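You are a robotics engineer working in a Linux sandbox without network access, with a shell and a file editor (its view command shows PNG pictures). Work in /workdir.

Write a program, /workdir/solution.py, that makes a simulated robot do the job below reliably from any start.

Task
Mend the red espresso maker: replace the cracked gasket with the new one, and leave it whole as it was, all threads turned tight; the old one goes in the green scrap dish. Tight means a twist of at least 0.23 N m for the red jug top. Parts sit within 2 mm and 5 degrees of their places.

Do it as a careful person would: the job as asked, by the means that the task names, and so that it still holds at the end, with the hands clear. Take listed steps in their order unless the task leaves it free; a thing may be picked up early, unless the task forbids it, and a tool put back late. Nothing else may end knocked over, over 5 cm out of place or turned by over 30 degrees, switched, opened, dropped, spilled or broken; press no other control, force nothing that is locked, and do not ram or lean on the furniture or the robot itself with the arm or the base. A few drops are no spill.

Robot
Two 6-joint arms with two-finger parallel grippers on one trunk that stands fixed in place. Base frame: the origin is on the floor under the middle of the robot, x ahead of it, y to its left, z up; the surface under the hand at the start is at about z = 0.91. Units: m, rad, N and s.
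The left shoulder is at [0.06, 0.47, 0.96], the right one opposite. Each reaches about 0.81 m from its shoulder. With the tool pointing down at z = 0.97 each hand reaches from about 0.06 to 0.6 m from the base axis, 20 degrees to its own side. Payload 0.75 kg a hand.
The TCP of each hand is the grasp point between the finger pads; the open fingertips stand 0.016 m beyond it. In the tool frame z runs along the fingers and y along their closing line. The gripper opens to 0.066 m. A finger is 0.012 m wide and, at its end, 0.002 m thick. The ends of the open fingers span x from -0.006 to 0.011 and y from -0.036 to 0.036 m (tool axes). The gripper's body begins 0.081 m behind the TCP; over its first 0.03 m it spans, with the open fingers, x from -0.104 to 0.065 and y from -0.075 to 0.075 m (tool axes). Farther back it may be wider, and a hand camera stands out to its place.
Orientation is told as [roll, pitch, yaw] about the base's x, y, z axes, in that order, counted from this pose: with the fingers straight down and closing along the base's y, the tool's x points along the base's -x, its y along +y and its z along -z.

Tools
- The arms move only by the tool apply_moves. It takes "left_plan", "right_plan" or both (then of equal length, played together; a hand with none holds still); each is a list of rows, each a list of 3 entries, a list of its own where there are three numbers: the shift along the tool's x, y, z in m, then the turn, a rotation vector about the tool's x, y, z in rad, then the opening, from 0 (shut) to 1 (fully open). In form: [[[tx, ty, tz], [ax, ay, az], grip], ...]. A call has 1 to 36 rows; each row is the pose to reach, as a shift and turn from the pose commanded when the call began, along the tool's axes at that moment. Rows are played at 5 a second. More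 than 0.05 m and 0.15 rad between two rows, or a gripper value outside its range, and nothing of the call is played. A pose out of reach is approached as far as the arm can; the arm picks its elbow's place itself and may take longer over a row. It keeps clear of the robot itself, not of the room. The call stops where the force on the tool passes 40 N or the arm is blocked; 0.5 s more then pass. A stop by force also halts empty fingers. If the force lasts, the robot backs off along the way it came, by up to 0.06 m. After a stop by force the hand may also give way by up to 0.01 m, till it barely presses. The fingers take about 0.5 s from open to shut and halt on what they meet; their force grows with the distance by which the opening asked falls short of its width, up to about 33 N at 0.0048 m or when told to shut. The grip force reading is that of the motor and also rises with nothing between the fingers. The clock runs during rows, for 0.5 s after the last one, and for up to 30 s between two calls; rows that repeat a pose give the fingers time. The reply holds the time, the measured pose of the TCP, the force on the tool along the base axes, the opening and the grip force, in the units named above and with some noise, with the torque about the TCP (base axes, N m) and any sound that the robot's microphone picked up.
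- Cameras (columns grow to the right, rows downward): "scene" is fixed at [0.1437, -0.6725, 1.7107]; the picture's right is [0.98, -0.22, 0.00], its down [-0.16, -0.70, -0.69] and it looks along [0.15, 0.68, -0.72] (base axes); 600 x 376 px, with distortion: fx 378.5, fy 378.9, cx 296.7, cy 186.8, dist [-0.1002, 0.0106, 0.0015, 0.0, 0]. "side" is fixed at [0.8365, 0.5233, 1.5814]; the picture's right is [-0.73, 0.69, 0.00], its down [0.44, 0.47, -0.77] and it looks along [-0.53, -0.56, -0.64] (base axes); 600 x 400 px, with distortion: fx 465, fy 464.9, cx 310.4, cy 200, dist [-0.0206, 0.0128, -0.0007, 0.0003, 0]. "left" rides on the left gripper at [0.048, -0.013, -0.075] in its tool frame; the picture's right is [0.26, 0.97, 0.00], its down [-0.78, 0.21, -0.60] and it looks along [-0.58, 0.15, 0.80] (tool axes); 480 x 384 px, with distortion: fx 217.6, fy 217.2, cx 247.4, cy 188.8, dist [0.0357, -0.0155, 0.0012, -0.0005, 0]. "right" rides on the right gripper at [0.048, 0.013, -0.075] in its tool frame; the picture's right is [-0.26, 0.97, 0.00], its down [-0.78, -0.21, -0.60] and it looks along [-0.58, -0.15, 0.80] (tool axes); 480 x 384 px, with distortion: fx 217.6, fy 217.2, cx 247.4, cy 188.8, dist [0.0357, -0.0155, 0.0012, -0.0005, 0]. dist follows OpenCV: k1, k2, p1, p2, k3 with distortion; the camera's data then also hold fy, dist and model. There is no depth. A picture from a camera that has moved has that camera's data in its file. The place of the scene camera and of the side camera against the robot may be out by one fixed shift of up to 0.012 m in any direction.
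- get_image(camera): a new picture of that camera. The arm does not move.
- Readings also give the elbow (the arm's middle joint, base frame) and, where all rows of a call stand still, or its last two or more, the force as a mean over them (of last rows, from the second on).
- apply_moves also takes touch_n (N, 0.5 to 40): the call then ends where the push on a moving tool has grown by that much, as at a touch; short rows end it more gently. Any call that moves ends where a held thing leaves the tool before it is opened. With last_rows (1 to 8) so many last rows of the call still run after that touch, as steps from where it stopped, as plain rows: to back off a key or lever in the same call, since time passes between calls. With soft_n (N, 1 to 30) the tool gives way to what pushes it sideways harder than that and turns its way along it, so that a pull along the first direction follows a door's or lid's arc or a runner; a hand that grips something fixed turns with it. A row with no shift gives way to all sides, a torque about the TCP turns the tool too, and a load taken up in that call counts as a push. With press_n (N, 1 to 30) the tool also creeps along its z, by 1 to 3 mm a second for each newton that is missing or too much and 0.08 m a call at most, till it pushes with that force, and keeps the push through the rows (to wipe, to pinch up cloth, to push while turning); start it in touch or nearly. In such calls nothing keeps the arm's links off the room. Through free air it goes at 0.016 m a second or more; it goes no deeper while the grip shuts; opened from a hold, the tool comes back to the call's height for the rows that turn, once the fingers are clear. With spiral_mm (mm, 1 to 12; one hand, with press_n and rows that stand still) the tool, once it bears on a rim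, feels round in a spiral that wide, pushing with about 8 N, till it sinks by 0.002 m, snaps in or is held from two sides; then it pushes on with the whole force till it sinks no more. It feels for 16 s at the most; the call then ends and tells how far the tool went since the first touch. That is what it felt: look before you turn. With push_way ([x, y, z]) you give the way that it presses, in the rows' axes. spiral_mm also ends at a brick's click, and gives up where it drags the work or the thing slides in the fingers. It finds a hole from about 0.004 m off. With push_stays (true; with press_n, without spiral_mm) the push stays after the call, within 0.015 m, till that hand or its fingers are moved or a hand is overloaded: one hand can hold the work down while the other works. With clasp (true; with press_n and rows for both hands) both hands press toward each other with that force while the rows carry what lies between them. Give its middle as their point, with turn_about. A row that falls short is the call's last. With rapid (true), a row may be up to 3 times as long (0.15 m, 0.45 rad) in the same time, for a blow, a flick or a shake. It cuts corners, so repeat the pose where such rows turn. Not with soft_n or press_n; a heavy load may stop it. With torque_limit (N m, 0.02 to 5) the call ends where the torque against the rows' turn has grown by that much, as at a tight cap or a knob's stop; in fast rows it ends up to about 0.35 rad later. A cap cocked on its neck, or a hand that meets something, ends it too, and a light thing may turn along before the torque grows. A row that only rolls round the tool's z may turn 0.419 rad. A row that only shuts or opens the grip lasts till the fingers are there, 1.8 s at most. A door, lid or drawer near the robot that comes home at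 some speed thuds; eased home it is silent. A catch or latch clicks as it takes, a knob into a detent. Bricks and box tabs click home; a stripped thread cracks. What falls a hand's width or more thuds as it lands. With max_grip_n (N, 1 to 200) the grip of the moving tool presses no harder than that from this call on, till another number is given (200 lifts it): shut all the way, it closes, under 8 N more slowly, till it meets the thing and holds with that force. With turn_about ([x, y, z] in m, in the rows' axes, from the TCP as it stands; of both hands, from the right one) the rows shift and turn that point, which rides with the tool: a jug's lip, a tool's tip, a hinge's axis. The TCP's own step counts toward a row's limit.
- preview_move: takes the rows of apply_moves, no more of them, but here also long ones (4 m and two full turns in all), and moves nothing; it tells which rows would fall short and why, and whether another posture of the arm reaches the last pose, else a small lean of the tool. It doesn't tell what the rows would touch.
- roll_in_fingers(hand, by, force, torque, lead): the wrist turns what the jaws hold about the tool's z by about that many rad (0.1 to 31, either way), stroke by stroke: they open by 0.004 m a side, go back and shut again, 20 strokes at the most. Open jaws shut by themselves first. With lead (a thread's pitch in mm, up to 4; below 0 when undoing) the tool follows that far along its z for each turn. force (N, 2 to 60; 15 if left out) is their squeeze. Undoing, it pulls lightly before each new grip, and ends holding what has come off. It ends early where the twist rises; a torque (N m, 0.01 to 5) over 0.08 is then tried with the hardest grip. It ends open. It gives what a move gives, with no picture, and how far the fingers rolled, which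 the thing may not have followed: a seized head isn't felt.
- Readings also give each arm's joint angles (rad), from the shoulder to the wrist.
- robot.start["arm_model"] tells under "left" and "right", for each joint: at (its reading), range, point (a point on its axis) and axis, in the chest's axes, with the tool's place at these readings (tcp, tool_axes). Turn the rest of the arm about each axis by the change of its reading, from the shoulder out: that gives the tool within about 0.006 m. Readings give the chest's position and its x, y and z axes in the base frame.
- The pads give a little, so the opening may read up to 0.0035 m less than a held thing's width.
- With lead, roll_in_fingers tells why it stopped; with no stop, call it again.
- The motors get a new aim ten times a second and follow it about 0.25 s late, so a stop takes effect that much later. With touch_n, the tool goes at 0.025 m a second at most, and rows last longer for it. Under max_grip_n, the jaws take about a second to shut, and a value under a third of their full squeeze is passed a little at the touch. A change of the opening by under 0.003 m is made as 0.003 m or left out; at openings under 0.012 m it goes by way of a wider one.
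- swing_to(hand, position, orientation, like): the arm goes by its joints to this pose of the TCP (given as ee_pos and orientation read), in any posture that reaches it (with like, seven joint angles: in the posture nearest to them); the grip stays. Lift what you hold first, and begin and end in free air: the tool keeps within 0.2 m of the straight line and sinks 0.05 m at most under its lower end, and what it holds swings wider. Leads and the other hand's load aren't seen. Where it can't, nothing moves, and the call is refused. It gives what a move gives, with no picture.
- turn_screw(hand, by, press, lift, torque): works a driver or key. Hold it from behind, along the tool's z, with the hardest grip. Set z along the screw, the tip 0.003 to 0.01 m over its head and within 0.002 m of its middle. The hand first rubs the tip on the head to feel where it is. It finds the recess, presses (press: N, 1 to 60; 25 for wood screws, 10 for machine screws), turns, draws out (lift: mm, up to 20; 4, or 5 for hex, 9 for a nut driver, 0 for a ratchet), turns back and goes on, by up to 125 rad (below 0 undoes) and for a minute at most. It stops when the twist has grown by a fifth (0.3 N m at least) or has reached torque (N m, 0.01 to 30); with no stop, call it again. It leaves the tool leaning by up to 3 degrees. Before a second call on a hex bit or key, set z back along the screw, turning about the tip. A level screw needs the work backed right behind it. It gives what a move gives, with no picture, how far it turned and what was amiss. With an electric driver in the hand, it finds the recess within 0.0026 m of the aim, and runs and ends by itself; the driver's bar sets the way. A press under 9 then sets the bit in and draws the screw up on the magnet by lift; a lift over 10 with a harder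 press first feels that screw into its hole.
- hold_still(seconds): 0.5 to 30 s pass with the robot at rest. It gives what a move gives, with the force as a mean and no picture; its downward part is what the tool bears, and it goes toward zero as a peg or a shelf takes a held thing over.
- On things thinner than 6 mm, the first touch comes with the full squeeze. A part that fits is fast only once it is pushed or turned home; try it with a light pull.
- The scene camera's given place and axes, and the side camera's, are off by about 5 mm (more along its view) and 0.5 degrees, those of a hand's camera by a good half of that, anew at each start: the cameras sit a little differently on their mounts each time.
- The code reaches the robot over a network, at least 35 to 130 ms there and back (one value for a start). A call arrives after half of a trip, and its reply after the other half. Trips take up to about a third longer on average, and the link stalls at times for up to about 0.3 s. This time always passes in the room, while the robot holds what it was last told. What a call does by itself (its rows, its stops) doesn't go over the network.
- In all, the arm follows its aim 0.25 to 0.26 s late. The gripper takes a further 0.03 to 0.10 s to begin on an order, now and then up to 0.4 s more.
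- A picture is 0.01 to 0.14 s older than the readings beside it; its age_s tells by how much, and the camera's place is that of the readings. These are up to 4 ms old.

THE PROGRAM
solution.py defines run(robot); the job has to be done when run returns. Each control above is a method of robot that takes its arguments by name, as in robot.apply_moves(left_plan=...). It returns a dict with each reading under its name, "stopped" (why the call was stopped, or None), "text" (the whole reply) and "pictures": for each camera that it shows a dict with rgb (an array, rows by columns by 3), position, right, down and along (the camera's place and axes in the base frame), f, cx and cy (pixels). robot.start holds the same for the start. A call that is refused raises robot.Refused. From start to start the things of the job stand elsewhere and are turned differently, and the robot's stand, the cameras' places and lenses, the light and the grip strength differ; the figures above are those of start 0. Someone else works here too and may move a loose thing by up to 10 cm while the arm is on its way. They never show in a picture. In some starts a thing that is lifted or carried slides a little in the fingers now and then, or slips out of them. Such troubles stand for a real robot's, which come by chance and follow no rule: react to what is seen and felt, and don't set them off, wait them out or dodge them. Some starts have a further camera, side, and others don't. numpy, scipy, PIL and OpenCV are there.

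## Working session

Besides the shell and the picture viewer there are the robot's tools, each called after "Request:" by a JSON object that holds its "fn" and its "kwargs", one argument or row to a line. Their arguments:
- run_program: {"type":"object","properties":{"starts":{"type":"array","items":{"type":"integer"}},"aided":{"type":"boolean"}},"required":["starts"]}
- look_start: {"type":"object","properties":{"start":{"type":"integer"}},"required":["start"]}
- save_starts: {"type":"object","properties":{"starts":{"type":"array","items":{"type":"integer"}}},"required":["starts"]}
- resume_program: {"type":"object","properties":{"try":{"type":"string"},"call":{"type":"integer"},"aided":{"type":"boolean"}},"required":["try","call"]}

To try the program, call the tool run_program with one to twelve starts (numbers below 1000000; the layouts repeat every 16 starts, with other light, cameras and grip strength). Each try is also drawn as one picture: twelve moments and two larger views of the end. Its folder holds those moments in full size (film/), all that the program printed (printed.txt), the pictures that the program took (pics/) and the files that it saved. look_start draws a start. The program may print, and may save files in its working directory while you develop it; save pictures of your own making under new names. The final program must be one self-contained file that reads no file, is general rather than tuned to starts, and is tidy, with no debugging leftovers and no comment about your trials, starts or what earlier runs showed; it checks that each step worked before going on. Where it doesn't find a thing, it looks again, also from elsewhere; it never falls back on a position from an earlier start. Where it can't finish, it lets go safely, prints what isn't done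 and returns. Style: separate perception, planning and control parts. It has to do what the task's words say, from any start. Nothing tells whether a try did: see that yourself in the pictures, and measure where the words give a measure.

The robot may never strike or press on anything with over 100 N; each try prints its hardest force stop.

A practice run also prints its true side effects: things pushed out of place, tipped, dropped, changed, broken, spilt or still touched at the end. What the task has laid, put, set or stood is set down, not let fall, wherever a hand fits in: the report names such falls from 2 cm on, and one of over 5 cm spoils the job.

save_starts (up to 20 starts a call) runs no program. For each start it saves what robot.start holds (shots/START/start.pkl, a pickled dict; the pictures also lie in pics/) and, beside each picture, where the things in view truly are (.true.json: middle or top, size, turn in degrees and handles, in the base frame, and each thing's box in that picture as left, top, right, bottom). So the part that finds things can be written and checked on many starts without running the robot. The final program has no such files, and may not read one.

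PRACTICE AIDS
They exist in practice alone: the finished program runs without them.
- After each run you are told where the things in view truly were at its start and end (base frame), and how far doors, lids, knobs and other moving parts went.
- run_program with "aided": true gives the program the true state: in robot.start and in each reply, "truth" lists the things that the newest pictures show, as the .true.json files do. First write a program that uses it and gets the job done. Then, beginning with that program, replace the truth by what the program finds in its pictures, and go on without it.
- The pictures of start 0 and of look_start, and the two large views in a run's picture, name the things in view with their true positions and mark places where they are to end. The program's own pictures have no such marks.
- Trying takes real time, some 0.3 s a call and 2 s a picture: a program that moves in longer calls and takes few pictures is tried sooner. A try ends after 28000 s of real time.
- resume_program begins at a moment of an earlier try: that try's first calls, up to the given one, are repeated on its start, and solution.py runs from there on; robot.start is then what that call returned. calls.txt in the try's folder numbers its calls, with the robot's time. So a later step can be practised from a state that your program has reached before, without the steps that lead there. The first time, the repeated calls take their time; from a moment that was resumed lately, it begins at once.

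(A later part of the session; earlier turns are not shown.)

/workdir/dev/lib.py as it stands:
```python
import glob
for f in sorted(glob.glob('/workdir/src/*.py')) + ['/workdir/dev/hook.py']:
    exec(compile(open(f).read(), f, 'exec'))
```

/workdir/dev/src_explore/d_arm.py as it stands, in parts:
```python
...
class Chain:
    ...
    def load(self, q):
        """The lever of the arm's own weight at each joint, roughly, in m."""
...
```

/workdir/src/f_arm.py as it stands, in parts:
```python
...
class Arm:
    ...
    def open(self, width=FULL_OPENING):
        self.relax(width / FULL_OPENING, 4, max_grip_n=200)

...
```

```bash
cd /workdir; for n in 17 18 19 20 21 22; do echo "### e$n"; cat dev/e$n.py; done; cat dev/lay.py dev/crank.py
```

```text
### e17
RESUME = ('012', 8)
TIP = np.array([0.0045, 0, 0.0166])
def explore(robot, seen):
    link, cm, L, R, look = rejoin(robot, seen)
    pot = upright(0.3806, 0.127); az = bearing(pot.p - L.chain.shoulder)
    Rt = tool_axes(0, 0, az)
    def at(c, h, Rt=Rt, tip=TIP): return Pose(np.r_[c[:2], COUNTER + h] - Rt @ tip, Rt)
    def settle(goal, slack):
        n = len(robot.log); ok = L.settle(goal, slack, 8); print('settle', ok, len(robot.log) - n, fmt(L.miss(goal)))
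    def ring(shade, guess, *names):
        v = look(L, *names); p = find_ring(v, shade, guess, 0.02)
        print('ring', p and fpose(p), 'in hand', p and fpose(L.pose.inverse() @ p)); return p
    FINE = np.array([0.002, 0.0007, 0.0005, 0.007, 0.02, 0.05])
    L.move(at(pot.p, 0.072)); old = ring(brownness, upright(0.3806, 0.127, 0.0625))
    for h, o, f in ((0.059, 0.053, 5), (0.059, 0.050, 5), (0.059, 0.046, 5), (0.060, 0.050, 5), (0.059, 0.050, 15)):
        print('== height', h, o, f)
        old = ring(brownness, upright(0.3806, 0.127, 0.0625)) or old
        settle(at(old.p, 0.066), FINE * 2)
        goal = at(old.p, h); settle(goal, FINE)
        here = L.pose
        L.relax(o / FULL_OPENING, 8, max_grip_n=f); rep(L, 'shut'); p = ring(brownness, old)
        for up in (0.0015, 0.004, 0.012):
            why = L.move(here.shifted(UP * up), 0.003); rep(L, 'lifted %s' % (why and why[:50])); p = ring(brownness, old.shifted(UP * up), 'crack', 'funnel')
            if why: break
        settle(here.shifted(UP * 0.004), FINE)
        L.relax(1.0, 4)
### e18
RESUME = ('012', 8)
TIP = np.array([0.0045, 0, 0.0166])
def explore(robot, seen):
    link, cm, L, R, look = rejoin(robot, seen)
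    pot = upright(0.3806, 0.127); az = bearing(pot.p - L.chain.shoulder)
    Rt = tool_axes(0, 0.115, az); print('corners', (Rt @ np.array([[0.00937, 0, 0.01717], [-0.00052, 0, 0.01604]]).T)[2])
    def at(c, h, Rt=Rt, tip=TIP): return Pose(np.r_[c[:2], COUNTER + h] - Rt @ tip, Rt)
    def wall(ring, depth): return Pose(ring.p - UP * depth + Rt[:, 1] * -0.0255 - Rt @ TIP, Rt)
    def settle(goal, slack):
        n = len(robot.log); ok = L.settle(goal, slack, 12); print('settle', ok, len(robot.log) - n, fmt(L.miss(goal)))
    def ring(shade, guess, *names):
        v = look(L, *names); p = find_ring(v, shade, guess, 0.02, (0.005, 0.005, 0.004, 0.1, 0.1, 0))
        print('ring', p and fpose(p), 'in hand', p and fpose(L.pose.inverse() @ p)); return p
    FINE = np.array([0.002, 0.0007, 0.0003, 0.01, 0.02, 0.05])
    L.move(at(pot.p, 0.075)); old = ring(brownness, upright(0.3806, 0.127, 0.0625))
    for d, f in ((0.0013, 5), (0.0013, 15), (0.0008, 5), (0.0018, 5)):
        print('== height', d, f)
        L.move(wall(old, -0.006), grip=0.016 / FULL_OPENING)
        old = ring(brownness, upright(0.3806, 0.127, 0.0625)) or old
        settle(wall(old, -0.003), FINE * 2); old = ring(brownness, upright(0.3806, 0.127, 0.0625)) or old
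        goal = wall(old, d); settle(goal, FINE)
        here = L.pose
        L.relax(0, 8, max_grip_n=f); rep(L, 'shut'); p = ring(brownness, old)
        for up in (0.003, 0.012):
            why = L.move(here.shifted(UP * up), 0.003); rep(L, 'lifted %s' % (why and why[:50])); p = ring(brownness, old.shifted(UP * up), 'crack', 'funnel')
            if why: break
        else: settle(here.shifted(UP * 0.004), FINE * 2); settle(here.shifted(UP * 0.0005), FINE * [0.5, 1, 1.5, 1, 1, 1])
        L.relax(0.016 / FULL_OPENING, 4); L.move(L.pose.shifted(UP * 0.006), 0.003)
### e19
RESUME = ('012', 8)
TIP = np.array([0.0045, 0, 0.0166])
def explore(robot, seen):
    link, cm, L, R, look = rejoin(robot, seen)
    pot = upright(0.3806, 0.127); az = bearing(pot.p - L.chain.shoulder)
    def settle(goal, slack):
        n = len(robot.log); ok = L.settle(goal, slack, 12); print('settle', ok, len(robot.log) - n, fmt(L.miss(goal)))
    def offset(q, F):
        pose, axes, points = L.chain.links(q)
        return np.cross(axes, pose.p - points)[:, 2] * -F / STIFF
    FINE = np.array([0.0005, 0.0005, 0.001, 0.004, 0.004, 0.05])
    L.move(Pose(pot.p + UP * 0.11, tool_axes(0, 0, az))); v = look(L); plate = find_plate(v, upright(0.3806, 0.127, 0.064), 0.02); print('plate', fpose(plate))
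    L.move(Pose(pot.p + UP * 0.16, tool_axes(0, 0, az)))
    jug = upright(0.333, 0.329, -0.049); az2 = bearing(jug.p - L.chain.shoulder); rel = 2.5
    Rt = tool_axes(0, 0, az2 + rel)
    L.move(Pose(jug.p + UP * 0.2, tool_axes(0, 0, az2))); v = look(L)
    jug, size, share = fit_edges([v], jug, [.01, .01, 0.0, 0, 0, 0], jug_edges, (25, 15, 8, 4, 3)); jug = handle_yaw([v], jug); print('jug', fpose(jug), share)
    L.move(Pose(jug.p + UP * 0.185, Rt)); v = look(L)
    jug, size, share = fit_edges([v], jug, [.01, .01, 0.0, 0, 0, 0], jug_edges, (8, 4, 3)); print('jug', fpose(jug), share)
    goal = Pose(jug.p + UP * KNOB_HEIGHT - Rt @ [0.001, 0, 0.007], Rt)
    L.move(goal, 0.01, grip=0.5); settle(goal, FINE * 2)
    L.relax(0.0, 4, max_grip_n=200); rep(L, 'shut', goal); v = look(L, 'jug')
    j, size, share = fit_edges([v], jug, [.01, .01, 0.0, 0, 0, 0], jug_edges, (8, 4, 3)); print('jug', fpose(j), share)
    held = L.pose.inverse() @ j; print('held', fpose(held))
    L.move(L.pose.shifted(UP * 0.078), 0.015); rep(L, 'lifted'); v = look(L, 'jug')
    j, size, share = fit_edges([v], L.pose @ held, [.003, .003, 0.003, 0, 0, 0], jug_edges, (8, 4, 3)); print('held', fpose(L.pose.inverse() @ j), share)
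    yaw = j.yaw + az - az2
    def over(h): return upright(*plate.p[:2], h, yaw) @ held.inverse()
    L.move(over(0.028)); rep(L, 'over', L.goal); v = look(L); settle(over(0.022), FINE); 
    def watch():
        v = look(L); w = look(R, 'jug', 'boiler', 'plate', 'crack'); g = L.pose @ held; print('expected', fpose(g))
        j, size, share = fit_edges([v, w], g, [.003, .003, 0.003, 0.03, 0.03, 0], jug_edges, (8, 4, 3)); print('seen    ', fpose(j), share)
    watch()
    for h in (0.018, 0.014, 0.010, 0.006, 0.002):
        L.move(over(h), 0.002); rep(L, 'down %s' % h, L.goal); watch()
    print('CALLS', len(robot.log))
    sgn = np.sign(L.chain.links(L.read_q())[1][5][2])
    q = L.read_q(); base = q - L.sag_and_band(q)[0]
    L.play([base + offset(q, 10)] * 2); rep(L, 'press'); watch()
    for k in range(6):
        c = L.command.copy()
        L.play([c + [0, 0, 0, 0, 0, -sgn * 0.85 * (i + 1) / 6] + offset(q, 1.0) * (i + 1) / 6 for i in range(6)]); rep(L, 'roll'); watch()
### e20
RESUME = ('012', 8)
TIP = np.array([0.0045, 0, 0.0166])
def explore(robot, seen):
    link, cm, L, R, look = rejoin(robot, seen)
    pot = upright(0.379, 0.128); az = bearing(pot.p - L.chain.shoulder)
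    def settle(goal, slack, arm=L):
        n = len(robot.log); ok = arm.settle(goal, slack, 12); print('settle', ok, len(robot.log) - n, fmt(arm.miss(goal)))
    def offset(q, F):
        pose, axes, points = L.chain.links(q)
        return np.cross(axes, pose.p - points)[:, 2] * -F / STIFF
    FINE = np.array([0.001, 0.001, 0.001, 0.008, 0.008, 0.05])
    sgn = np.sign(L.chain.links(L.read_q())[1][5][2])
    L.relax(0.5, 3); L.move(L.pose.shifted(UP * 0.03))
    Rt = tool_axes(0, 0, az + 2.7)
    L.play([L.command + [0, 0, 0, 0, 0, 5.2 * (i + 1) / 18] for i in range(18)])
    L.move(Pose(pot.p + UP * 0.19, Rt)); v = look(L)
    jug, size, share = fit_edges([v], pot.shifted(UP * 0.003), [.01, .01, 0.0, 0, 0, 0], jug_edges, (15, 8, 4, 3)); print('jug', fpose(handle_yaw([v], jug)), share)
    goal = Pose(jug.p + UP * KNOB_HEIGHT - Rt @ [0.001, 0, 0.007], Rt)
    L.move(goal, 0.01, grip=0.5); settle(goal, FINE); L.relax(0.0, 4)
    q = L.read_q(); base = q - L.sag_and_band(q)[0]
    L.play([base + offset(q, 14)] * 2); rep(L, 'press')
    for k in range(18):
        c = L.command.copy(); by = 0.9 if k < 3 else 0.18
        L.play([c + [0, 0, 0, 0, 0, -sgn * by * (i + 1) / 6] + offset(q, by) * (i + 1) / 6 for i in range(6)]); rep(L, 'roll'); look(L, 'jug', 'boiler')
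        t = {t['name']: t for t in robot.truth}
        if t['two-cup boiler']['yaw'] < -134: break
    L.relax(0.5, 3); L.move(L.pose.shifted(UP * 0.04)); v = look(L, 'jug', 'boiler')
    jug, size, share = fit_edges([v], pot, [.01, .01, 0.0, 0, 0, 0], jug_edges, (15, 8, 4, 3)); jug = handle_yaw([v], jug); print('jug', fpose(jug), share)
    print('CALLS', len(robot.log))
### e21
RESUME = ('012', 8)
TIP = np.array([0.0045, 0, 0.0166])
def explore(robot, seen):
    link, cm, L, R, look = rejoin(robot, seen)
    def settle(goal, slack, arm=L):
        n = len(robot.log); ok = arm.settle(goal, slack, 12); print('settle', ok, len(robot.log) - n, fmt(arm.miss(goal)))
    FINE = np.array([0.0015, 0.001, 0.0015, 0.015, 0.015, 0.03])
    v = look(L); w = look(R)
    jug, size, share = fit_edges([v, w], upright(0.377, 0.131), [.01, .01, 0.0, 0, 0, 0], jug_edges, (15, 8, 4, 3)); jug = handle_yaw([v, w], jug); print('jug', fpose(jug), share)
    az = bearing(jug.p - R.chain.shoulder) - 0.35
    Rh = tool_axes(0, -math.radians(90 - 22), az)
    def hold_pose(jug, back, up=0.0):
        return Pose(jug.p + UP * (0.036 + up) - heading(az) * back - Rh @ [0.0045, 0, 0.0165], Rh)
    R.move(hold_pose(jug, 0.10, 0.02), grip=1.0); R.move(hold_pose(jug, 0.06, 0.0)); look(R)
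    R.move(hold_pose(jug, 0.035, 0.0), 0.01); settle(R.goal, FINE, R); look(R)
    for back in (0.015, 0.003):
        R.move(hold_pose(jug, back, 0.0), 0.005); settle(R.goal, FINE, R); look(R)
    R.relax(0.0, 4); rep(R, 'shut', R.goal); look(R, 'jug', 'boiler')
    def spanner(angle, roll=0.0, up=0.0):
        return jug @ Pose([0, 0, 0], turn(UP * -angle)) @ Pose([0.0265, -0.0142, 0.1315 + up], tool_axes(0, 0, -math.radians(39.2 + 180) + roll))
    L.move(L.pose.shifted(UP * 0.01), grip=1.0)
    L.move(spanner(0, 0.15, 0.06)); rep(L, 'above', L.goal); v = look(L)
    jug, size, share = fit_edges([v], jug, [.01, .01, 0, 0, 0, 0], jug_edges, (15, 8, 4, 3)); jug = handle_yaw([v], jug); print('jug', fpose(jug), size, share)
    L.move(spanner(0, 0.15, 0.022), 0.01); settle(L.goal, FINE); look(L)
    L.move(spanner(0, 0.15), 0.005); settle(L.goal, FINE); rep(L, 'in', L.goal); look(L)
    L.move(spanner(0), twist=0.04); rep(L, 'contact', L.goal); look(L, 'jug', 'boiler')
    a = 0
    for k in range(30):
        step = 0.1
        path = [L.q_for(spanner(a + step * s))[0] for s in (0.33, 0.66, 1)]
        a += step
        cs = L._led(path)
        L.play(cs + cs[-1:] * 2); rep(L, 'crank', spanner(a))
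        v = look(L, 'jug', 'boiler')
        if (L.read_q() - L.command)[5] > 0.06: break
### e22
RESUME = ('012', 8)
def explore(robot, seen):
    global HOLD_HEIGHT, HOLD_DEPTH
    link, cm, L, R, look = rejoin(robot, seen)
    def settle(goal, slack, arm=L):
        n = len(robot.log); ok = arm.settle(goal, slack, 12); print('settle', ok, len(robot.log) - n, fmt(arm.miss(goal)))
    FINE = np.array([0.0007, 0.0007, 0.001, 0.015, 0.015, 0.02])
    v = look(L); w = look(R)
    jug, size, share = fit_edges([v, w], upright(0.377, 0.131), [.01, .01, 0.0, 0, 0, 0], jug_edges, (15, 8, 4, 3)); jug = handle_yaw([v, w], jug); print('jug', fpose(jug), share)
    way = math.radians(75)
    R.move(holder_pose(jug, math.radians(41), 0.14), grip=1.0)
    q = R.chain.posture(holder_pose(jug, way, 0.11)); print(q)
    way = math.radians(41)
    R.move(holder_pose(jug, way, 0.06)); v = look(R)
    def refit(v):
        j, size, share = fit_edges([v], jug, [.003, .003, 0, 0, 0, 0], jug_edges, (6, 4, 3)); across = unit(np.cross(UP, jug.p - v.pose.p))
        k = jug.shifted(across * (across @ (j.p - jug.p))); print('  jug', fpose(j), round(share, 2), fpose(k)); return k
    jug = refit(v)
    R.move(holder_pose(jug, way, 0.04), 0.01); settle(R.goal, FINE * 2, R); jug = refit(look(R))
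    R.move(holder_pose(jug, way, 0.018), 0.005); settle(R.goal, FINE, R); jug = refit(look(R))
    for depth, height in ((-0.002, 0.036), (0.0035, 0.034), (0.0035, 0.036), (0.0035, 0.038), (0.007, 0.036), (0.0035, 0.0365)):
        HOLD_HEIGHT, HOLD_DEPTH = height, depth
        R.relax(1.0, 3)
        goal = holder_pose(jug, way); R.move(goal, 0.004); settle(goal, FINE, R)
        R.relax(0.0, 4); v = look(R); w = look(L, 'boiler'); jug = fit_edges([w], jug, [.01, .01, 0.0, 0, 0, 0], jug_edges, (8, 4, 3))[0]; print('  jug above', fpose(jug)); refit(v); tip = R.pose.outward(FINGERTIP) - jug.p
        print('HOLD', depth, height, 'tip', (tip @ heading(way) * 1000).round(1), (tip[2] * 1000).round(1), 'opening', R.opening, R.reading('grasp_force'))
    print('CALLS', len(robot.log))
    q = R.read_q(); R.play([q - R.sag_and_band(q)[0] + R.chain.give(q, 13)] * 3); v = look(R, 'jug', 'boiler'); jug = refit(v); tip = R.pose.outward(FINGERTIP) - jug.p
    print('PRESS tip', (tip @ heading(way) * 1000).round(1), (tip[2] * 1000).round(1), 'opening', R.opening)
    L.move(L.pose.shifted(UP * 0.01), grip=1.0)
    L.move(L.chain.leaned(spanner_pose(jug, -1, 0, 0.15, 0.06))); v = look(L)
    jug, size, share = fit_edges([v], jug, [.01, .01, 0, 0, 0, 0], jug_edges, (15, 8, 4, 3)); jug = handle_yaw([v], jug); print('jug', fpose(jug), size, share)
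    FINE = np.array([0.0015, 0.001, 0.0015, 0.015, 0.015, 0.03])
    L.move(spanner_pose(jug, -1, 0, 0.15, 0.022), 0.01); settle(L.goal, FINE); look(L)
    L.move(spanner_pose(jug, -1, 0, 0.15), 0.005); settle(L.goal, FINE); rep(L, 'in', L.goal)
    L.move(spanner_pose(jug, -1), twist=0.04); rep(L, 'contact', L.goal); look(L, 'jug', 'boiler')
    a = 0
    for k in range(16):
        step = 0.07
        path = [L.q_for(spanner_pose(jug, -1, a + step * s))[0] for s in (0.33, 0.66, 1)]
        a += step
        cs = L._led(path)
        L.play(cs + cs[-1:] * 2); rep(L, 'crank', spanner_pose(jug, -1, a)); print('holder opening', R.opening, R.reading('force'))
        v = look(R, 'jug', 'boiler')
        if (L.read_q() - L.command)[5] > 0.09 or R.opening < 0.055: break
exec(open('/workdir/dev/lib.py').read())
import json
im = np.full((4*330, 4*420, 3), 255, np.uint8)
for s in range(16):
    T = {}
    for f in glob.glob('/workdir/shots/%d/pics/*.true.json' % s):
        d = json.load(open(f)); d = d if isinstance(d, list) else d.get('things', d)
        for t in d: T[t['name']] = t
    b, g, di = T.get('two-cup boiler'), T.get('new gasket'), T.get('green scrap dish')
    dl = lambda t: math.hypot(t['centre'][0] - .06, t['centre'][1] - .47); dr = lambda t: math.hypot(t['centre'][0] - .06, t['centre'][1] + .47)
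    print(s, 'pot', b['centre'][:2], 'h', (b['yaw'] + 360) % 360 - 180, 'L %.2f R %.2f' % (dl(b), dr(b)), '| ring', g and (g['centre'][:2], g['yaw'], 'L %.2f R %.2f' % (dl(g), dr(g))), '| dish', di and (di['centre'][:2], di['yaw'], 'L %.2f' % dl(di)), [k for k in T if k not in ('two-cup boiler','new gasket','green scrap dish','red jug top','spares box','scrap top','kitchen scale tare button')])
    P = lambda x, y: (int((s % 4) * 420 + 330 - y * 520), int((s // 4) * 330 + 400 - x * 520))
    cv2.rectangle(im, P(0.26, 0.6), P(0.75, -0.17), (200, 200, 200))
    cv2.putText(im, str(s), P(0.7, 0.58), 0, 0.7, (0, 0, 0))
    cv2.ellipse(im, P(.06, .47), (int(.48 * 520),) * 2, 0, -100, -25, (255, 200, 200))
    cv2.circle(im, P(*b['centre'][:2]), 20, (0, 0, 255), 2); h = heading(math.radians(b['yaw'] + 180)) * .069
    cv2.line(im, P(*b['centre'][:2]), P(b['centre'][0] + h[0], b['centre'][1] + h[1]), (0, 0, 0), 3)
    for n, c in (('spares box', (255, 0, 0)), ('green scrap dish', (0, 160, 0))):
        t = T.get(n)
        if t:
            pts = upright(*t['centre'][:2], 0, math.radians(t['yaw'])).outward(np.array([[1, 1, 0], [1, -1, 0], [-1, -1, 0], [-1, 1, 0]]) * t['size'] / 2)
            cv2.polylines(im, [np.array([P(*p[:2]) for p in pts])], True, c, 2)
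    cv2.circle(im, P(.664, .185), 3, (0, 0, 0))
cv2.imwrite('/workdir/pics/m.png', im)
s, log = pickle.load(open('/workdir/runs/012_start0/log.pkl', 'rb'))
ch = Chain(s, 'left'); d = []
for n, k, r in log:
    if 'left_ee_pos' in r: d.append(ch.pose(np.array(r['left_joint angles'])[JOINTS]).p - r['left_ee_pos'])
print(np.mean(d, 0) * 1000, np.std(d, 0) * 1000)
print(sorted(set(r['left_joint angles'][1] for n, k, r in log if 'left_ee_pos' in r)))
print(sorted(set(r['left_ee_pos'][2] for n, k, r in log if 'left_ee_pos' in r)))
print(ch.limits, ch.points, ch.tool.p)
import re,sys,glob
row=''
for l in open(glob.glob('/workdir/runs/%s*'%sys.argv[1])[0]+'/printed.txt'):
    m=re.match(r'(roll|crank|press|contact|shut) (\w+) n (\d+) t \S+ q \[(.*?)\] dq \[(.*?)\].* F \[(.*?)\] T \[(.*?)\] o (\S+)',l)
    if m:
        if row: print(row)
        row='%-7s q6 %6s dq %s F %s Tz %s'%(m[1],m[4].split()[-1],' '.join(x.rstrip('.') for x in m[5].split()),m[6],m[7].split()[-1])
    m=re.match(r'\s+truth (two-cup boiler|red jug top) \[(.*?)\] (\S+) (\S+) \[(.*?),',l)
    if m and row and m[1][:3] not in row: row+=' | %s %s %s'%(m[1][:3],m[2] if m[1][0]=='t' else m[5],m[3])
    if l.startswith('holder op'): row+=' ho '+l.split()[2]
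print(row)
```

```bash
cd /workdir; python3 - <<'E'
import json,glob
for s in range(16):
    t=json.load(open(glob.glob(f'shots/{s}/pics/*scene*.true.json')[0]))
    if s==0: print(json.dumps(t)[:3000])
    things = t if isinstance(t,list) else t.get('things')
    print(s, [(x['name'], [round(c,3) for c in x.get('centre')[:2]], x.get('yaw')) for x in things if not any(k in x['name'] for k in ('funnel','plate','cracked','jug'))])
E
ls shots/*/pics | head -30; ls runs | tail -12
```

```text
{"time_s": 0.0, "things": [{"name": "two-cup boiler", "centre": [0.379, 0.115, 0.939], "size": [0.077, 0.077, 0.058], "yaw": -136.0, "tilt": 0, "foot_top_z": [0.91, 0.968], "box": [304, 163, 329, 182]}, {"name": "new gasket", "centre": [0.442, -0.023, 0.932], "size": [0.057, 0.057, 0.004], "yaw": -96.0, "tilt": 0, "foot_top_z": [0.93, 0.933], "box": [341, 191, 361, 208]}, {"name": "red jug top", "centre": [0.387, 0.123, 1.013], "size": [0.117, 0.074, 0.107], "yaw": -136.0, "tilt": 0, "foot_top_z": [0.959, 1.066], "box": [305, 131, 331, 170]}, {"name": "scrap", "top": [0.485, 0.299, 0.914], "size": [0.104, 0.094], "yaw": 148.0}, {"name": "green scrap dish", "centre": [0.485, 0.299, 0.919], "size": [0.11, 0.1, 0.018], "yaw": 148.0, "tilt": 0, "foot_top_z": [0.91, 0.928], "box": [314, 118, 351, 144]}, {"name": "spares box", "centre": [0.442, -0.023, 0.92], "size": [0.038, 0.085, 0.02], "yaw": -96.0, "tilt": 0, "foot_top_z": [0.91, 0.93], "box": [334, 193, 368, 210]}, {"name": "kitchen scale tare button", "centre": [0.664, 0.185, 0.929], "handles": [[0.664, 0.185, 0.931]], "moves": "slides", "axis": [0.0, 0.0, -1.0], "now": -0.0, "shut_open": [0.0, 0.002]}]}
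shots/0/pics:
000_left.json
000_left.png
000_left.true.json
000_right.json
000_right.png
000_right.true.json
000_scene.json
000_scene.png
000_scene.true.json
000_side.json
000_side.png
000_side.true.json

shots/1/pics:
000_left.json
000_left.png
000_left.true.json
000_right.json
000_right.png
000_right.true.json
000_scene.json
000_scene.png
000_scene.true.json
000_side.json
000_side.png
000_side.true.json

shots/10/pics:
000_left.json
024_start0
025_start0
026_start0
027_start0
028_start0
028_start1
028_start2
028_start3
028_start4
028_start5
028_start6
028_start7Traceback (most recent call last):
  File "<stdin>", line 6, in <module>
TypeError: 'NoneType' object is not subscriptable
```

View /workdir/start0/pics/000_scene.png

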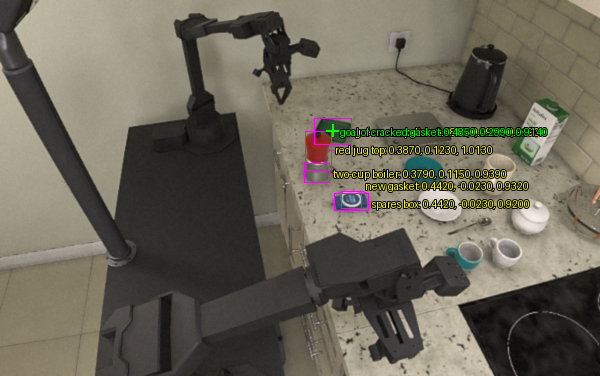

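```bash
cd /workdir; sed -i '/^s, log = pickle/,$d' dev/lay.py; python3 dev/lay.py
```

```text
0 pot [0.379, 0.115] h 44.0 L 0.48 R 0.67 | ring ([0.442, -0.023], -96.0, 'L 0.62 R 0.59') | dish ([0.485, 0.299], 148.0, 'L 0.46') ['scrap']
1 pot [0.381, 0.118] h 145.0 L 0.48 R 0.67 | ring ([0.332, -0.042], -103.0, 'L 0.58 R 0.51') | dish ([0.441, 0.405], -58.0, 'L 0.39') ['scrap', 'espresso cup', 'pantry cupboard drawer']
2 pot [0.358, 0.191] h 64.0 L 0.41 R 0.73 | ring ([0.386, -0.037], -52.0, 'L 0.60 R 0.54') | dish ([0.364, 0.348], -105.0, 'L 0.33') ['scrap', 'espresso cup', 'pantry cupboard drawer']
3 pot [0.451, 0.159] h 75.0 L 0.50 R 0.74 | ring ([0.334, 0.035], -101.0, 'L 0.51 R 0.57') | dish ([0.463, 0.33], 15.0, 'L 0.43') ['scrap', 'pantry cupboard drawer', 'espresso cup', 'kitchen scale']
4 pot [0.355, 0.215] h 126.0 L 0.39 R 0.75 | ring ([0.316, -0.045], -87.0, 'L 0.58 R 0.50') | dish ([0.393, 0.355], -74.0, 'L 0.35') ['scrap', 'espresso cup', 'pantry cupboard drawer']
5 pot [0.356, 0.046] h 86.0 L 0.52 R 0.59 | ring ([0.435, -0.077], -87.0, 'L 0.66 R 0.54') | dish ([0.461, 0.187], -12.0, 'L 0.49') ['scrap', 'saucer', 'top cutlery unit drawer']
6 pot [0.346, 0.201] h 34.0 L 0.39 R 0.73 | ring ([0.325, 0.072], -80.0, 'L 0.48 R 0.60') | dish ([0.339, 0.379], 178.0, 'L 0.29') ['scrap']
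7 pot [0.421, 0.177] h 80.0 L 0.46 R 0.74 | ring ([0.447, -0.022], -92.0, 'L 0.63 R 0.59') | dish ([0.556, 0.311], -101.0, 'L 0.52') ['scrap', 'espresso cup']
8 pot [0.347, 0.155] h 55.0 L 0.43 R 0.69 | ring ([0.32, -0.076], -75.0, 'L 0.60 R 0.47') | dish ([0.455, 0.361], -61.0, 'L 0.41') ['scrap', 'espresso cup', 'pantry cupboard drawer']
9 pot [0.398, 0.24] h 35.0 L 0.41 R 0.79 | ring ([0.511, -0.094], -99.0, 'L 0.72 R 0.59') | dish ([0.521, 0.389], -106.0, 'L 0.47') ['scrap', 'espresso cup', 'pantry cupboard drawer']
10 pot [0.357, 0.094] h 127.0 L 0.48 R 0.64 | ring ([0.445, -0.043], -115.0, 'L 0.64 R 0.57') | dish ([0.46, 0.256], -19.0, 'L 0.45') ['scrap', 'espresso cup', 'pantry cupboard drawer']
11 pot [0.363, 0.39] h 41.0 L 0.31 R 0.91 | ring ([0.381, 0.019], -79.0, 'L 0.55 R 0.58') | dish ([0.367, 0.252], 97.0, 'L 0.38') ['scrap', 'pantry cupboard drawer', 'espresso cup']
12 pot [0.404, -0.144] h 33.0 L 0.70 R 0.47 | ring ([0.372, -0.017], -110.0, 'L 0.58 R 0.55') | dish ([0.462, 0.298], -154.0, 'L 0.44') ['scrap']
13 pot [0.325, 0.117] h 62.0 L 0.44 R 0.64 | ring ([0.476, -0.109], -122.0, 'L 0.71 R 0.55') | dish ([0.462, 0.241], 180.0, 'L 0.46') ['scrap', 'espresso cup', 'pantry cupboard drawer']
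14 pot [0.406, 0.102] h 81.0 L 0.51 R 0.67 | ring ([0.387, -0.057], -70.0, 'L 0.62 R 0.53') | dish ([0.509, 0.399], -81.0, 'L 0.45') ['scrap', 'espresso cup', 'pantry cupboard drawer']
15 pot [0.383, 0.142] h 48.0 L 0.46 R 0.69 | ring ([0.464, -0.054], -108.0, 'L 0.66 R 0.58') | dish ([0.451, 0.284], -103.0, 'L 0.43') ['scrap', 'espresso cup', 'pantry cupboard drawer']
```

View /workdir/pics/m.png

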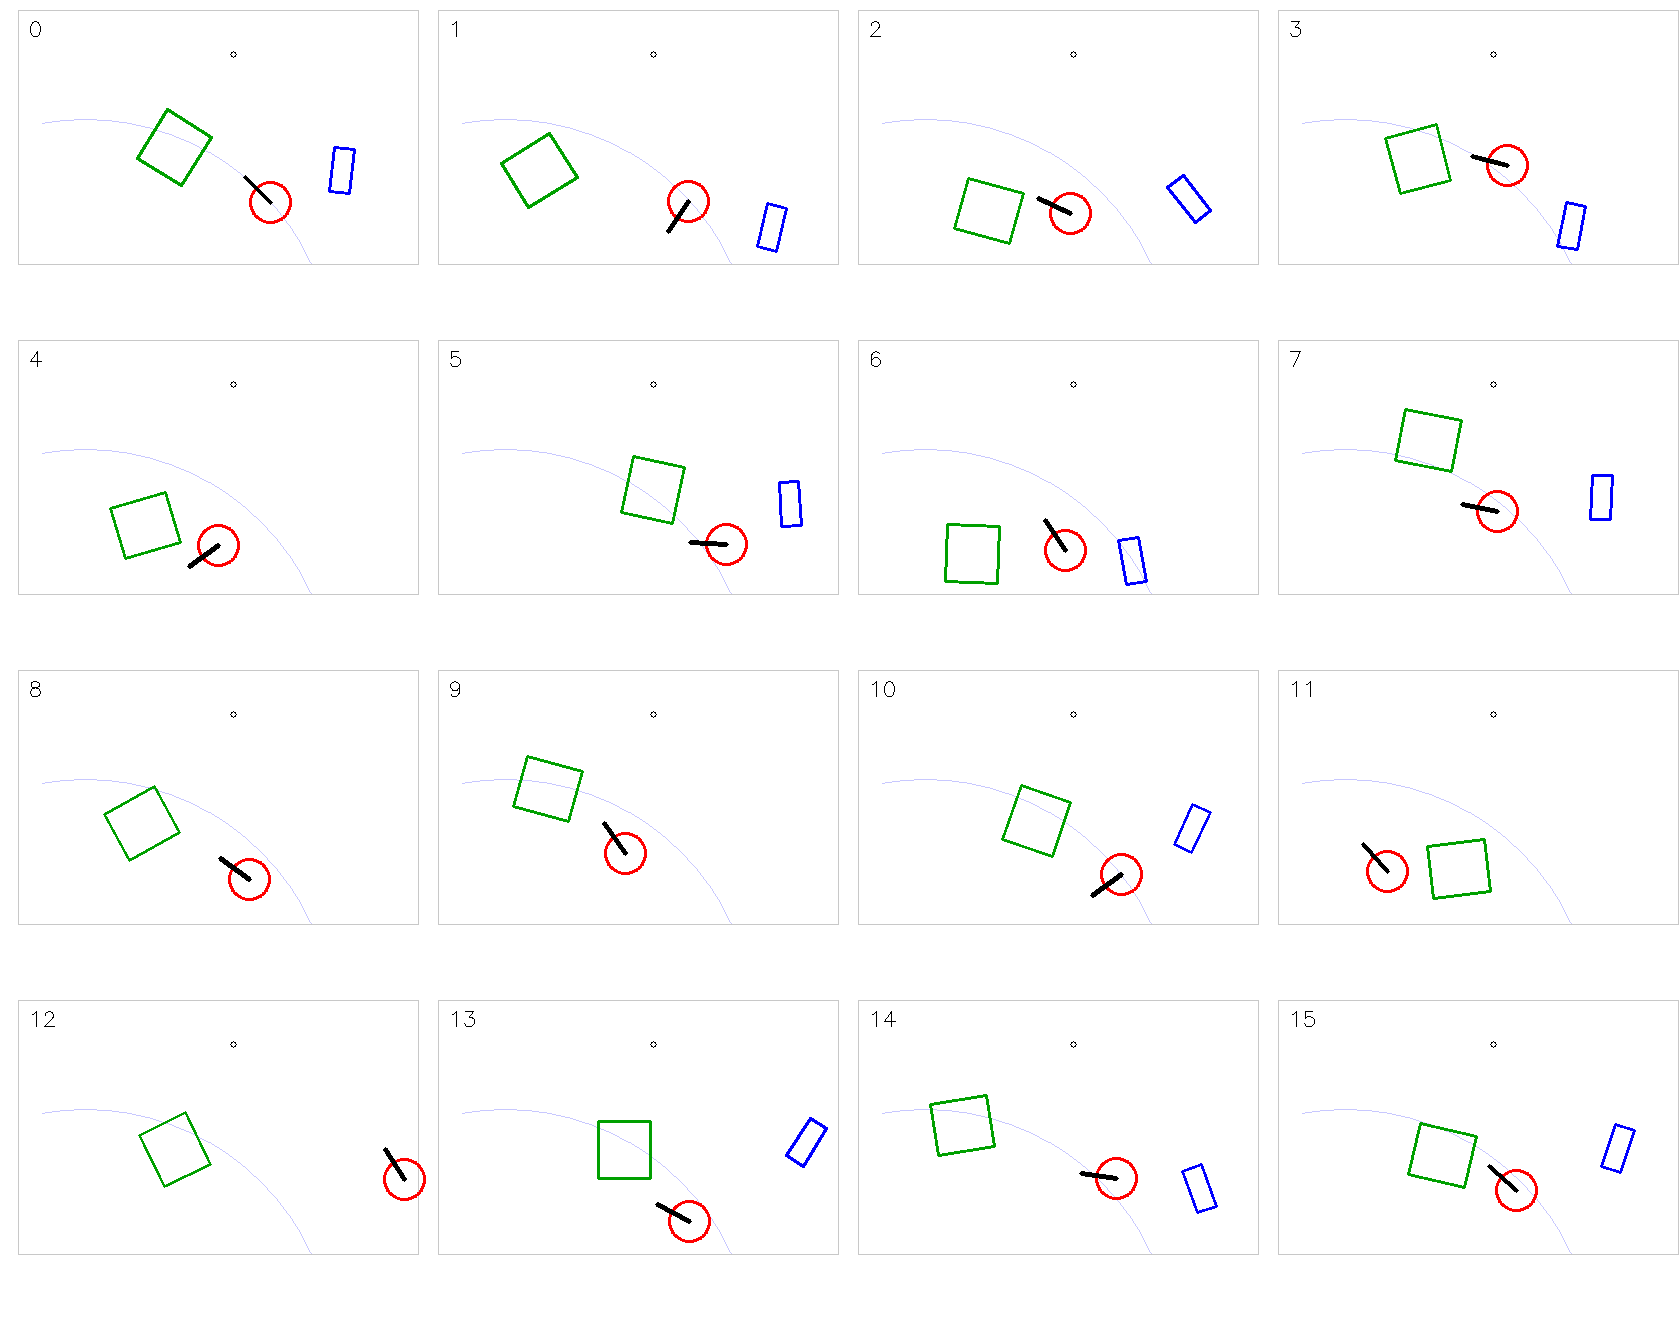

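Request:
{"fn": "run_program", "kwargs": {
  "starts": [8,9,10,11,12,13,14,15],
  "aided": true
}}

```text
start 8: the program ran to its end; ended at 16 s after 14 calls; force stops 0; side effects: none; picture: runs/029_start8/film.png
truly, at the start (base frame, m): two-cup boiler middle [0.347, 0.155, 0.939], turned -125.0 degrees; new gasket middle [0.32, -0.076, 0.932], turned -75.0 degrees; red jug top middle [0.354, 0.164, 1.013], turned -125.0 degrees; scrap top [0.455, 0.361, 0.914], turned -61.0 degrees; green scrap dish middle [0.455, 0.361, 0.919], turned -61.0 degrees; espresso cup middle [0.595, -0.32, 0.938], turned 150.0 degrees; pantry cupboard drawer middle [0.49, 0.235, 0.781], slid to 0.0 (shut 0.0, open 0.475); kitchen scale tare button middle [0.614, 0.135, 0.929], slid to -0.0 (shut 0.0, open 0.002)
truly, at the end (base frame, m): two-cup boiler middle [0.347, 0.155, 0.939], turned -125.0 degrees; new gasket middle [0.32, -0.076, 0.932], turned -75.0 degrees; red jug top middle [0.354, 0.164, 1.013], turned -125.0 degrees; scrap top [0.455, 0.361, 0.914], turned -61.0 degrees; green scrap dish middle [0.455, 0.361, 0.919], turned -61.0 degrees; espresso cup middle [0.595, -0.32, 0.938], turned 150.0 degrees; spares box middle [0.32, -0.076, 0.92], turned -75.0 degrees
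truly, parts that move: pantry cupboard drawer slides from 0 (shut) to 475 (open) mm: 0 at the start, 0 to 0 on the way, 0 at the end; kitchen scale tare button slides from 0 (shut) to 2 (open) mm: -0 at the start, -0 to -0 on the way, -0 at the end; top cutlery unit drawer slides from 0 (shut) to 475 (open) mm: 0 at the start, 0 to 0 on the way, 0 at the end
left located True 634 [-6.9 25.9  5.5] mm [ 0.35  0.16 -1.57] deg
left located True 837 [-5.6 21.9  4.8] mm [ 0.39 -0.07 -1.57] deg
left located True 930 [-5.8 30.1  5.6] mm [ 0.34  0.13 -1.67] deg
right located True 245 [-3.3 13.1  1. ] mm [-2.29 -1.1  -0.71] deg
right located True 1159 [-5.3 16.2  1.2] mm [-1.92 -1.37 -0.79] deg
right located True 506 [-4.2 10.   2.4] mm [-2.71  0.21 -0.68] deg

start 9: the program ran to its end; ended at 16 s after 14 calls; force stops 0; side effects: none; picture: runs/029_start9/film.png
truly, at the start (base frame, m): two-cup boiler middle [0.398, 0.24, 0.939], turned -145.0 degrees; new gasket middle [0.511, -0.094, 0.932], turned -99.0 degrees; red jug top middle [0.407, 0.247, 1.013], turned -145.0 degrees; scrap top [0.521, 0.389, 0.914], turned -106.0 degrees; green scrap dish middle [0.521, 0.389, 0.919], turned -106.0 degrees; espresso cup middle [0.645, -0.32, 0.938], turned 150.0 degrees; pantry cupboard drawer middle [0.54, 0.235, 0.781], slid to 0.0 (shut 0.0, open 0.475)
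truly, at the end (base frame, m): two-cup boiler middle [0.398, 0.24, 0.939], turned -145.0 degrees; new gasket middle [0.511, -0.094, 0.932], turned -99.0 degrees; red jug top middle [0.407, 0.247, 1.013], turned -145.0 degrees; scrap top [0.521, 0.389, 0.914], turned -106.0 degrees; green scrap dish middle [0.521, 0.389, 0.919], turned -106.0 degrees; espresso cup middle [0.645, -0.32, 0.938], turned 150.0 degrees
truly, parts that move: pantry cupboard drawer slides from 0 (shut) to 475 (open) mm: 0 at the start, 0 to 0 on the way, 0 at the end; kitchen scale tare button slides from 0 (shut) to 2 (open) mm: -0 at the start, -0 to -0 on the way, -0 at the end; top cutlery unit drawer slides from 0 (shut) to 475 (open) mm: 0 at the start, 0 to 0 on the way, 0 at the end
left located True 436 [ 6.7 10.1  6.8] mm [-1.53  1.23 -3.88] deg
left located True 843 [8.1 9.3 6.2] mm [-1.3   1.45 -3.97] deg
left located True 759 [ 8.5 10.4  5.4] mm [-1.72  0.21 -3.98] deg
right located True 305 [ 4.7  4.3 11.3] mm [-0.5   0.85 -3.78] deg
right located True 934 [ 3.3  3.7 11.9] mm [-0.64  0.73 -3.87] deg
right located True 496 [ 2.6  4.9 11.2] mm [-0.18  1.11 -3.82] deg

start 10: the program ran to its end; ended at 17 s after 14 calls; force stops 0; side effects: none; picture: runs/029_start10/film.png
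truly, at the start (base frame, m): two-cup boiler middle [0.357, 0.094, 0.939], turned -53.0 degrees; new gasket middle [0.445, -0.043, 0.932], turned -115.0 degrees; red jug top middle [0.351, 0.104, 1.013], turned -53.0 degrees; scrap top [0.46, 0.256, 0.914], turned -19.0 degrees; green scrap dish middle [0.46, 0.256, 0.919], turned -19.0 degrees; spares box middle [0.445, -0.043, 0.92], turned -115.0 degrees; kitchen scale tare button middle [0.614, 0.185, 0.929], slid to -0.0 (shut 0.0, open 0.002); espresso cup middle [0.595, -0.27, 0.938], turned 150.0 degrees; pantry cupboard drawer middle [0.49, 0.285, 0.781], slid to 0.0 (shut 0.0, open 0.475)
truly, at the end (base frame, m): two-cup boiler middle [0.357, 0.094, 0.939], turned -53.0 degrees; new gasket middle [0.445, -0.043, 0.932], turned -115.0 degrees; red jug top middle [0.351, 0.104, 1.013], turned -53.0 degrees; scrap top [0.46, 0.256, 0.914], turned -19.0 degrees; green scrap dish middle [0.46, 0.256, 0.919], turned -19.0 degrees; espresso cup middle [0.595, -0.27, 0.938], turned 150.0 degrees; pantry cupboard drawer middle [0.49, 0.285, 0.781], slid to 0.0 (shut 0.0, open 0.475)
truly, parts that move: kitchen scale tare button slides from 0 (shut) to 2 (open) mm: -0 at the start, -0 to -0 on the way, -0 at the end; pantry cupboard drawer slides from 0 (shut) to 475 (open) mm: 0 at the start, 0 to 0 on the way, 0 at the end; top cutlery unit drawer slides from 0 (shut) to 475 (open) mm: 0 at the start, 0 to 0 on the way, 0 at the end
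left located True 670 [-11.5   3.4   2.9] mm [-1.18  0.07  2.16] deg
left located True 837 [-11.3   2.8   2.4] mm [-1.15  0.22  2.11] deg
left located True 1211 [-10.7   3.    1.6] mm [-1.51 -0.7   2.16] deg
right located True 104 [-4.2 12.4  1.1] mm [-2.85 -1.91 -4.59] deg
right located True 894 [-8.6 14.8  0.8] mm [-2.36 -2.29 -4.89] deg
right located True 432 [-5.2 11.   3.6] mm [-3.17 -0.29 -4.64] deg

start 11: the program ran to its end; ended at 16 s after 14 calls; force stops 0; side effects: none; picture: runs/029_start11/film.png
truly, at the start (base frame, m): two-cup boiler middle [0.363, 0.39, 0.939], turned -139.0 degrees; new gasket middle [0.381, 0.019, 0.932], turned -79.0 degrees; red jug top middle [0.372, 0.398, 1.013], turned -139.0 degrees; scrap top [0.367, 0.252, 0.914], turned 97.0 degrees; green scrap dish middle [0.367, 0.252, 0.919], turned 97.0 degrees; pantry cupboard drawer middle [0.49, 0.335, 0.781], slid to 0.0 (shut 0.0, open 0.475); kitchen scale tare button middle [0.614, 0.235, 0.929], slid to -0.0 (shut 0.0, open 0.002); espresso cup middle [0.595, -0.22, 0.938], turned 150.0 degrees
truly, at the end (base frame, m): two-cup boiler middle [0.363, 0.39, 0.939], turned -139.0 degrees; new gasket middle [0.381, 0.019, 0.932], turned -79.0 degrees; red jug top middle [0.372, 0.398, 1.013], turned -139.0 degrees; scrap top [0.367, 0.252, 0.914], turned 97.0 degrees; green scrap dish middle [0.367, 0.252, 0.919], turned 97.0 degrees; pantry cupboard drawer middle [0.49, 0.335, 0.781], slid to 0.0 (shut 0.0, open 0.475); espresso cup middle [0.595, -0.22, 0.938], turned 150.0 degrees; kitchen scale tare button middle [0.614, 0.235, 0.929], slid to -0.0 (shut 0.0, open 0.002)
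truly, parts that move: pantry cupboard drawer slides from 0 (shut) to 475 (open) mm: 0 at the start, 0 to 0 on the way, 0 at the end; kitchen scale tare button slides from 0 (shut) to 2 (open) mm: -0 at the start, -0 to -0 on the way, -0 at the end; top cutlery unit drawer slides from 0 (shut) to 475 (open) mm: 0 at the start, 0 to 0 on the way, 0 at the end
left located True 724 [-5.2  2.3  2. ] mm [ 0.08 -1.89 -2.85] deg
left located True 953 [-5.5  0.5  0.5] mm [-0.25 -1.79 -2.87] deg
left located True 761 [-2.2  8.8  3.9] mm [ 0.75 -1.6  -2.92] deg
right located True 437 [-9.3  7.  -1.1] mm [ 1.88 -3.15 -3.07] deg
right located True 1122 [-13.1  10.7  -1.4] mm [ 2.28 -2.66 -3.2 ] deg
right located True 476 [-7.2  2.3 -1.6] mm [-0.16 -3.48 -3.13] deg

start 12: the program ran to its end; ended at 17 s after 14 calls; force stops 0; side effects: none; picture: runs/029_start12/film.png
truly, at the start (base frame, m): two-cup boiler middle [0.404, -0.144, 0.939], turned -147.0 degrees; new gasket middle [0.372, -0.017, 0.932], turned -110.0 degrees; red jug top middle [0.414, -0.138, 1.013], turned -147.0 degrees; scrap top [0.462, 0.298, 0.914], turned -154.0 degrees; green scrap dish middle [0.462, 0.298, 0.919], turned -154.0 degrees
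truly, at the end (base frame, m): two-cup boiler middle [0.404, -0.144, 0.939], turned -147.0 degrees; new gasket middle [0.372, -0.017, 0.932], turned -110.0 degrees; red jug top middle [0.414, -0.138, 1.013], turned -147.0 degrees; scrap top [0.462, 0.298, 0.914], turned -154.0 degrees; green scrap dish middle [0.462, 0.298, 0.919], turned -154.0 degrees; espresso cup middle [0.595, -0.27, 0.938], turned 150.0 degrees; pantry cupboard drawer middle [0.49, 0.285, 0.781], slid to 0.0 (shut 0.0, open 0.475)
truly, parts that move: pantry cupboard drawer slides from 0 (shut) to 475 (open) mm: 0 at the start, 0 to 0 on the way, 0 at the end; kitchen scale tare button slides from 0 (shut) to 2 (open) mm: -0 at the start, -0 to -0 on the way, -0 at the end; top cutlery unit drawer slides from 0 (shut) to 475 (open) mm: 0 at the start, 0 to 0 on the way, 0 at the end
left located True 388 [-13.9  -2.1   3.6] mm [-2.26  1.37  1.57] deg
left located True 751 [-12.6   0.7   3.7] mm [-1.9   1.8   1.46] deg
left located True 1044 [-14.4  -3.7   1. ] mm [-2.56  0.19  1.47] deg
right located True 349 [-0.9 -2.8 -2.5] mm [-1.32 -1.13  0.37] deg
right located True 950 [-1.8  0.2 -2.6] mm [-0.84 -1.49  0.34] deg
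right located True 457 [-0.4 -2.  -1.8] mm [-1.75 -0.75  0.42] deg

start 13: the program ran to its end; ended at 16 s after 14 calls; force stops 0; side effects: none; picture: runs/029_start13/film.png
truly, at the start (base frame, m): two-cup boiler middle [0.325, 0.117, 0.939], turned -118.0 degrees; new gasket middle [0.476, -0.109, 0.932], turned -122.0 degrees; red jug top middle [0.331, 0.127, 1.013], turned -118.0 degrees; scrap top [0.462, 0.241, 0.914], turned 180.0 degrees; green scrap dish middle [0.462, 0.241, 0.919], turned 180.0 degrees; espresso cup middle [0.595, -0.32, 0.938], turned 150.0 degrees; kitchen scale tare button middle [0.614, 0.135, 0.929], slid to -0.0 (shut 0.0, open 0.002); pantry cupboard drawer middle [0.49, 0.235, 0.781], slid to 0.0 (shut 0.0, open 0.475); spares box middle [0.476, -0.109, 0.92], turned -122.0 degrees
truly, at the end (base frame, m): two-cup boiler middle [0.325, 0.117, 0.939], turned -118.0 degrees; new gasket middle [0.476, -0.109, 0.932], turned -122.0 degrees; red jug top middle [0.331, 0.127, 1.013], turned -118.0 degrees; scrap top [0.462, 0.241, 0.914], turned 180.0 degrees; green scrap dish middle [0.462, 0.241, 0.919], turned 180.0 degrees; espresso cup middle [0.595, -0.32, 0.938], turned 150.0 degrees; spares box middle [0.476, -0.109, 0.92], turned -122.0 degrees
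truly, parts that move: kitchen scale tare button slides from 0 (shut) to 2 (open) mm: -0 at the start, -0 to -0 on the way, -0 at the end; pantry cupboard drawer slides from 0 (shut) to 475 (open) mm: 0 at the start, 0 to 0 on the way, 0 at the end; top cutlery unit drawer slides from 0 (shut) to 475 (open) mm: 0 at the start, 0 to 0 on the way, 0 at the end
left located True 646 [11.1 14.9  4.7] mm [-3.2   3.16  2.45] deg
left located True 796 [13.  14.7  4.2] mm [-2.44  3.71  2.08] deg
left located True 1107 [11.8 14.2  2.6] mm [-4.6   1.15  2.32] deg
right located True 386 [ 5.1 11.5 -2. ] mm [-2.37 -1.9  -2.78] deg
right located True 1115 [ 2.4 12.8 -0.8] mm [-2.09 -2.33 -3.02] deg
right located True 542 [ 3.8  9.3 -0.3] mm [-2.99 -0.61 -2.86] deg

start 14: the program ran to its end; ended at 16 s after 14 calls; force stops 0; side effects: none; picture: runs/029_start14/film.png
truly, at the start (base frame, m): two-cup boiler middle [0.406, 0.102, 0.939], turned -99.0 degrees; new gasket middle [0.387, -0.057, 0.932], turned -70.0 degrees; red jug top middle [0.408, 0.113, 1.013], turned -99.0 degrees; scrap top [0.509, 0.399, 0.914], turned -81.0 degrees; green scrap dish middle [0.509, 0.399, 0.919], turned -81.0 degrees; spares box middle [0.387, -0.057, 0.92], turned -70.0 degrees; kitchen scale tare button middle [0.614, 0.185, 0.929], slid to -0.0 (shut 0.0, open 0.002); espresso cup middle [0.595, -0.27, 0.938], turned 150.0 degrees; pantry cupboard drawer middle [0.49, 0.285, 0.781], slid to 0.0 (shut 0.0, open 0.475)
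truly, at the end (base frame, m): two-cup boiler middle [0.406, 0.102, 0.939], turned -99.0 degrees; new gasket middle [0.387, -0.057, 0.932], turned -70.0 degrees; red jug top middle [0.408, 0.113, 1.013], turned -99.0 degrees; scrap top [0.509, 0.399, 0.914], turned -81.0 degrees; green scrap dish middle [0.509, 0.399, 0.919], turned -81.0 degrees; espresso cup middle [0.595, -0.27, 0.938], turned 150.0 degrees; pantry cupboard drawer middle [0.49, 0.285, 0.781], slid to 0.0 (shut 0.0, open 0.475); spares box middle [0.387, -0.057, 0.92], turned -70.0 degrees
truly, parts that move: kitchen scale tare button slides from 0 (shut) to 2 (open) mm: -0 at the start, -0 to -0 on the way, -0 at the end; pantry cupboard drawer slides from 0 (shut) to 475 (open) mm: 0 at the start, 0 to 0 on the way, 0 at the end; top cutlery unit drawer slides from 0 (shut) to 475 (open) mm: 0 at the start, 0 to 0 on the way, 0 at the end
left located False 0 [0.2 0.1 0.1] mm [-0.03  0.02  0.07] deg
left located False 17 [-0.3  0.2 -0. ] mm [0.01 0.04 0.11] deg
left located False 18 [-0.2 -0.2  0.5] mm [ 0.04  0.05 -0.02] deg
right located True 204 [-7.5  9.5  2.9] mm [-0.1  -1.88 -1.06] deg
right located True 1021 [-8.9 12.3  3.1] mm [ 0.51 -1.83 -1.05] deg
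right located True 486 [-6.2  4.5  3. ] mm [-0.98 -1.72 -0.91] deg

start 15: the program ran to its end; ended at 16 s after 14 calls; force stops 0; side effects: none; picture: runs/029_start15/film.png
truly, at the start (base frame, m): two-cup boiler middle [0.383, 0.142, 0.939], turned -132.0 degrees; new gasket middle [0.464, -0.054, 0.932], turned -108.0 degrees; red jug top middle [0.391, 0.15, 1.013], turned -132.0 degrees; scrap top [0.451, 0.284, 0.914], turned -103.0 degrees; green scrap dish middle [0.451, 0.284, 0.919], turned -103.0 degrees; espresso cup middle [0.595, -0.32, 0.938], turned 150.0 degrees; kitchen scale tare button middle [0.614, 0.135, 0.929], slid to -0.0 (shut 0.0, open 0.002); pantry cupboard drawer middle [0.49, 0.235, 0.781], slid to 0.0 (shut 0.0, open 0.475); spares box middle [0.464, -0.054, 0.92], turned -108.0 degrees
truly, at the end (base frame, m): two-cup boiler middle [0.383, 0.142, 0.939], turned -132.0 degrees; new gasket middle [0.464, -0.054, 0.932], turned -108.0 degrees; red jug top middle [0.391, 0.15, 1.013], turned -132.0 degrees; scrap top [0.451, 0.284, 0.914], turned -103.0 degrees; green scrap dish middle [0.451, 0.284, 0.919], turned -103.0 degrees; espresso cup middle [0.595, -0.32, 0.938], turned 150.0 degrees
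truly, parts that move: kitchen scale tare button slides from 0 (shut) to 2 (open) mm: -0 at the start, -0 to -0 on the way, -0 at the end; pantry cupboard drawer slides from 0 (shut) to 475 (open) mm: 0 at the start, 0 to 0 on the way, 0 at the end; top cutlery unit drawer slides from 0 (shut) to 475 (open) mm: 0 at the start, 0 to 0 on the way, 0 at the end
left located True 515 [ 8.5 14.8 15.5] mm [-3.04  3.26  0.11] deg
left located True 628 [ 9.1 15.4 14.8] mm [-2.21  3.77 -0.11] deg
left located True 885 [10.6 16.3 12.4] mm [-4.35  1.37 -0.1 ] deg
right located True 273 [9.9 3.5 4.1] mm [-0.12  0.53 -2.26] deg
right located True 959 [9.5 4.8 4.9] mm [-0.15  0.47 -2.22] deg
right located True 500 [9.3 2.1 3.6] mm [ 0.67  0.39 -2.2 ] deg
```

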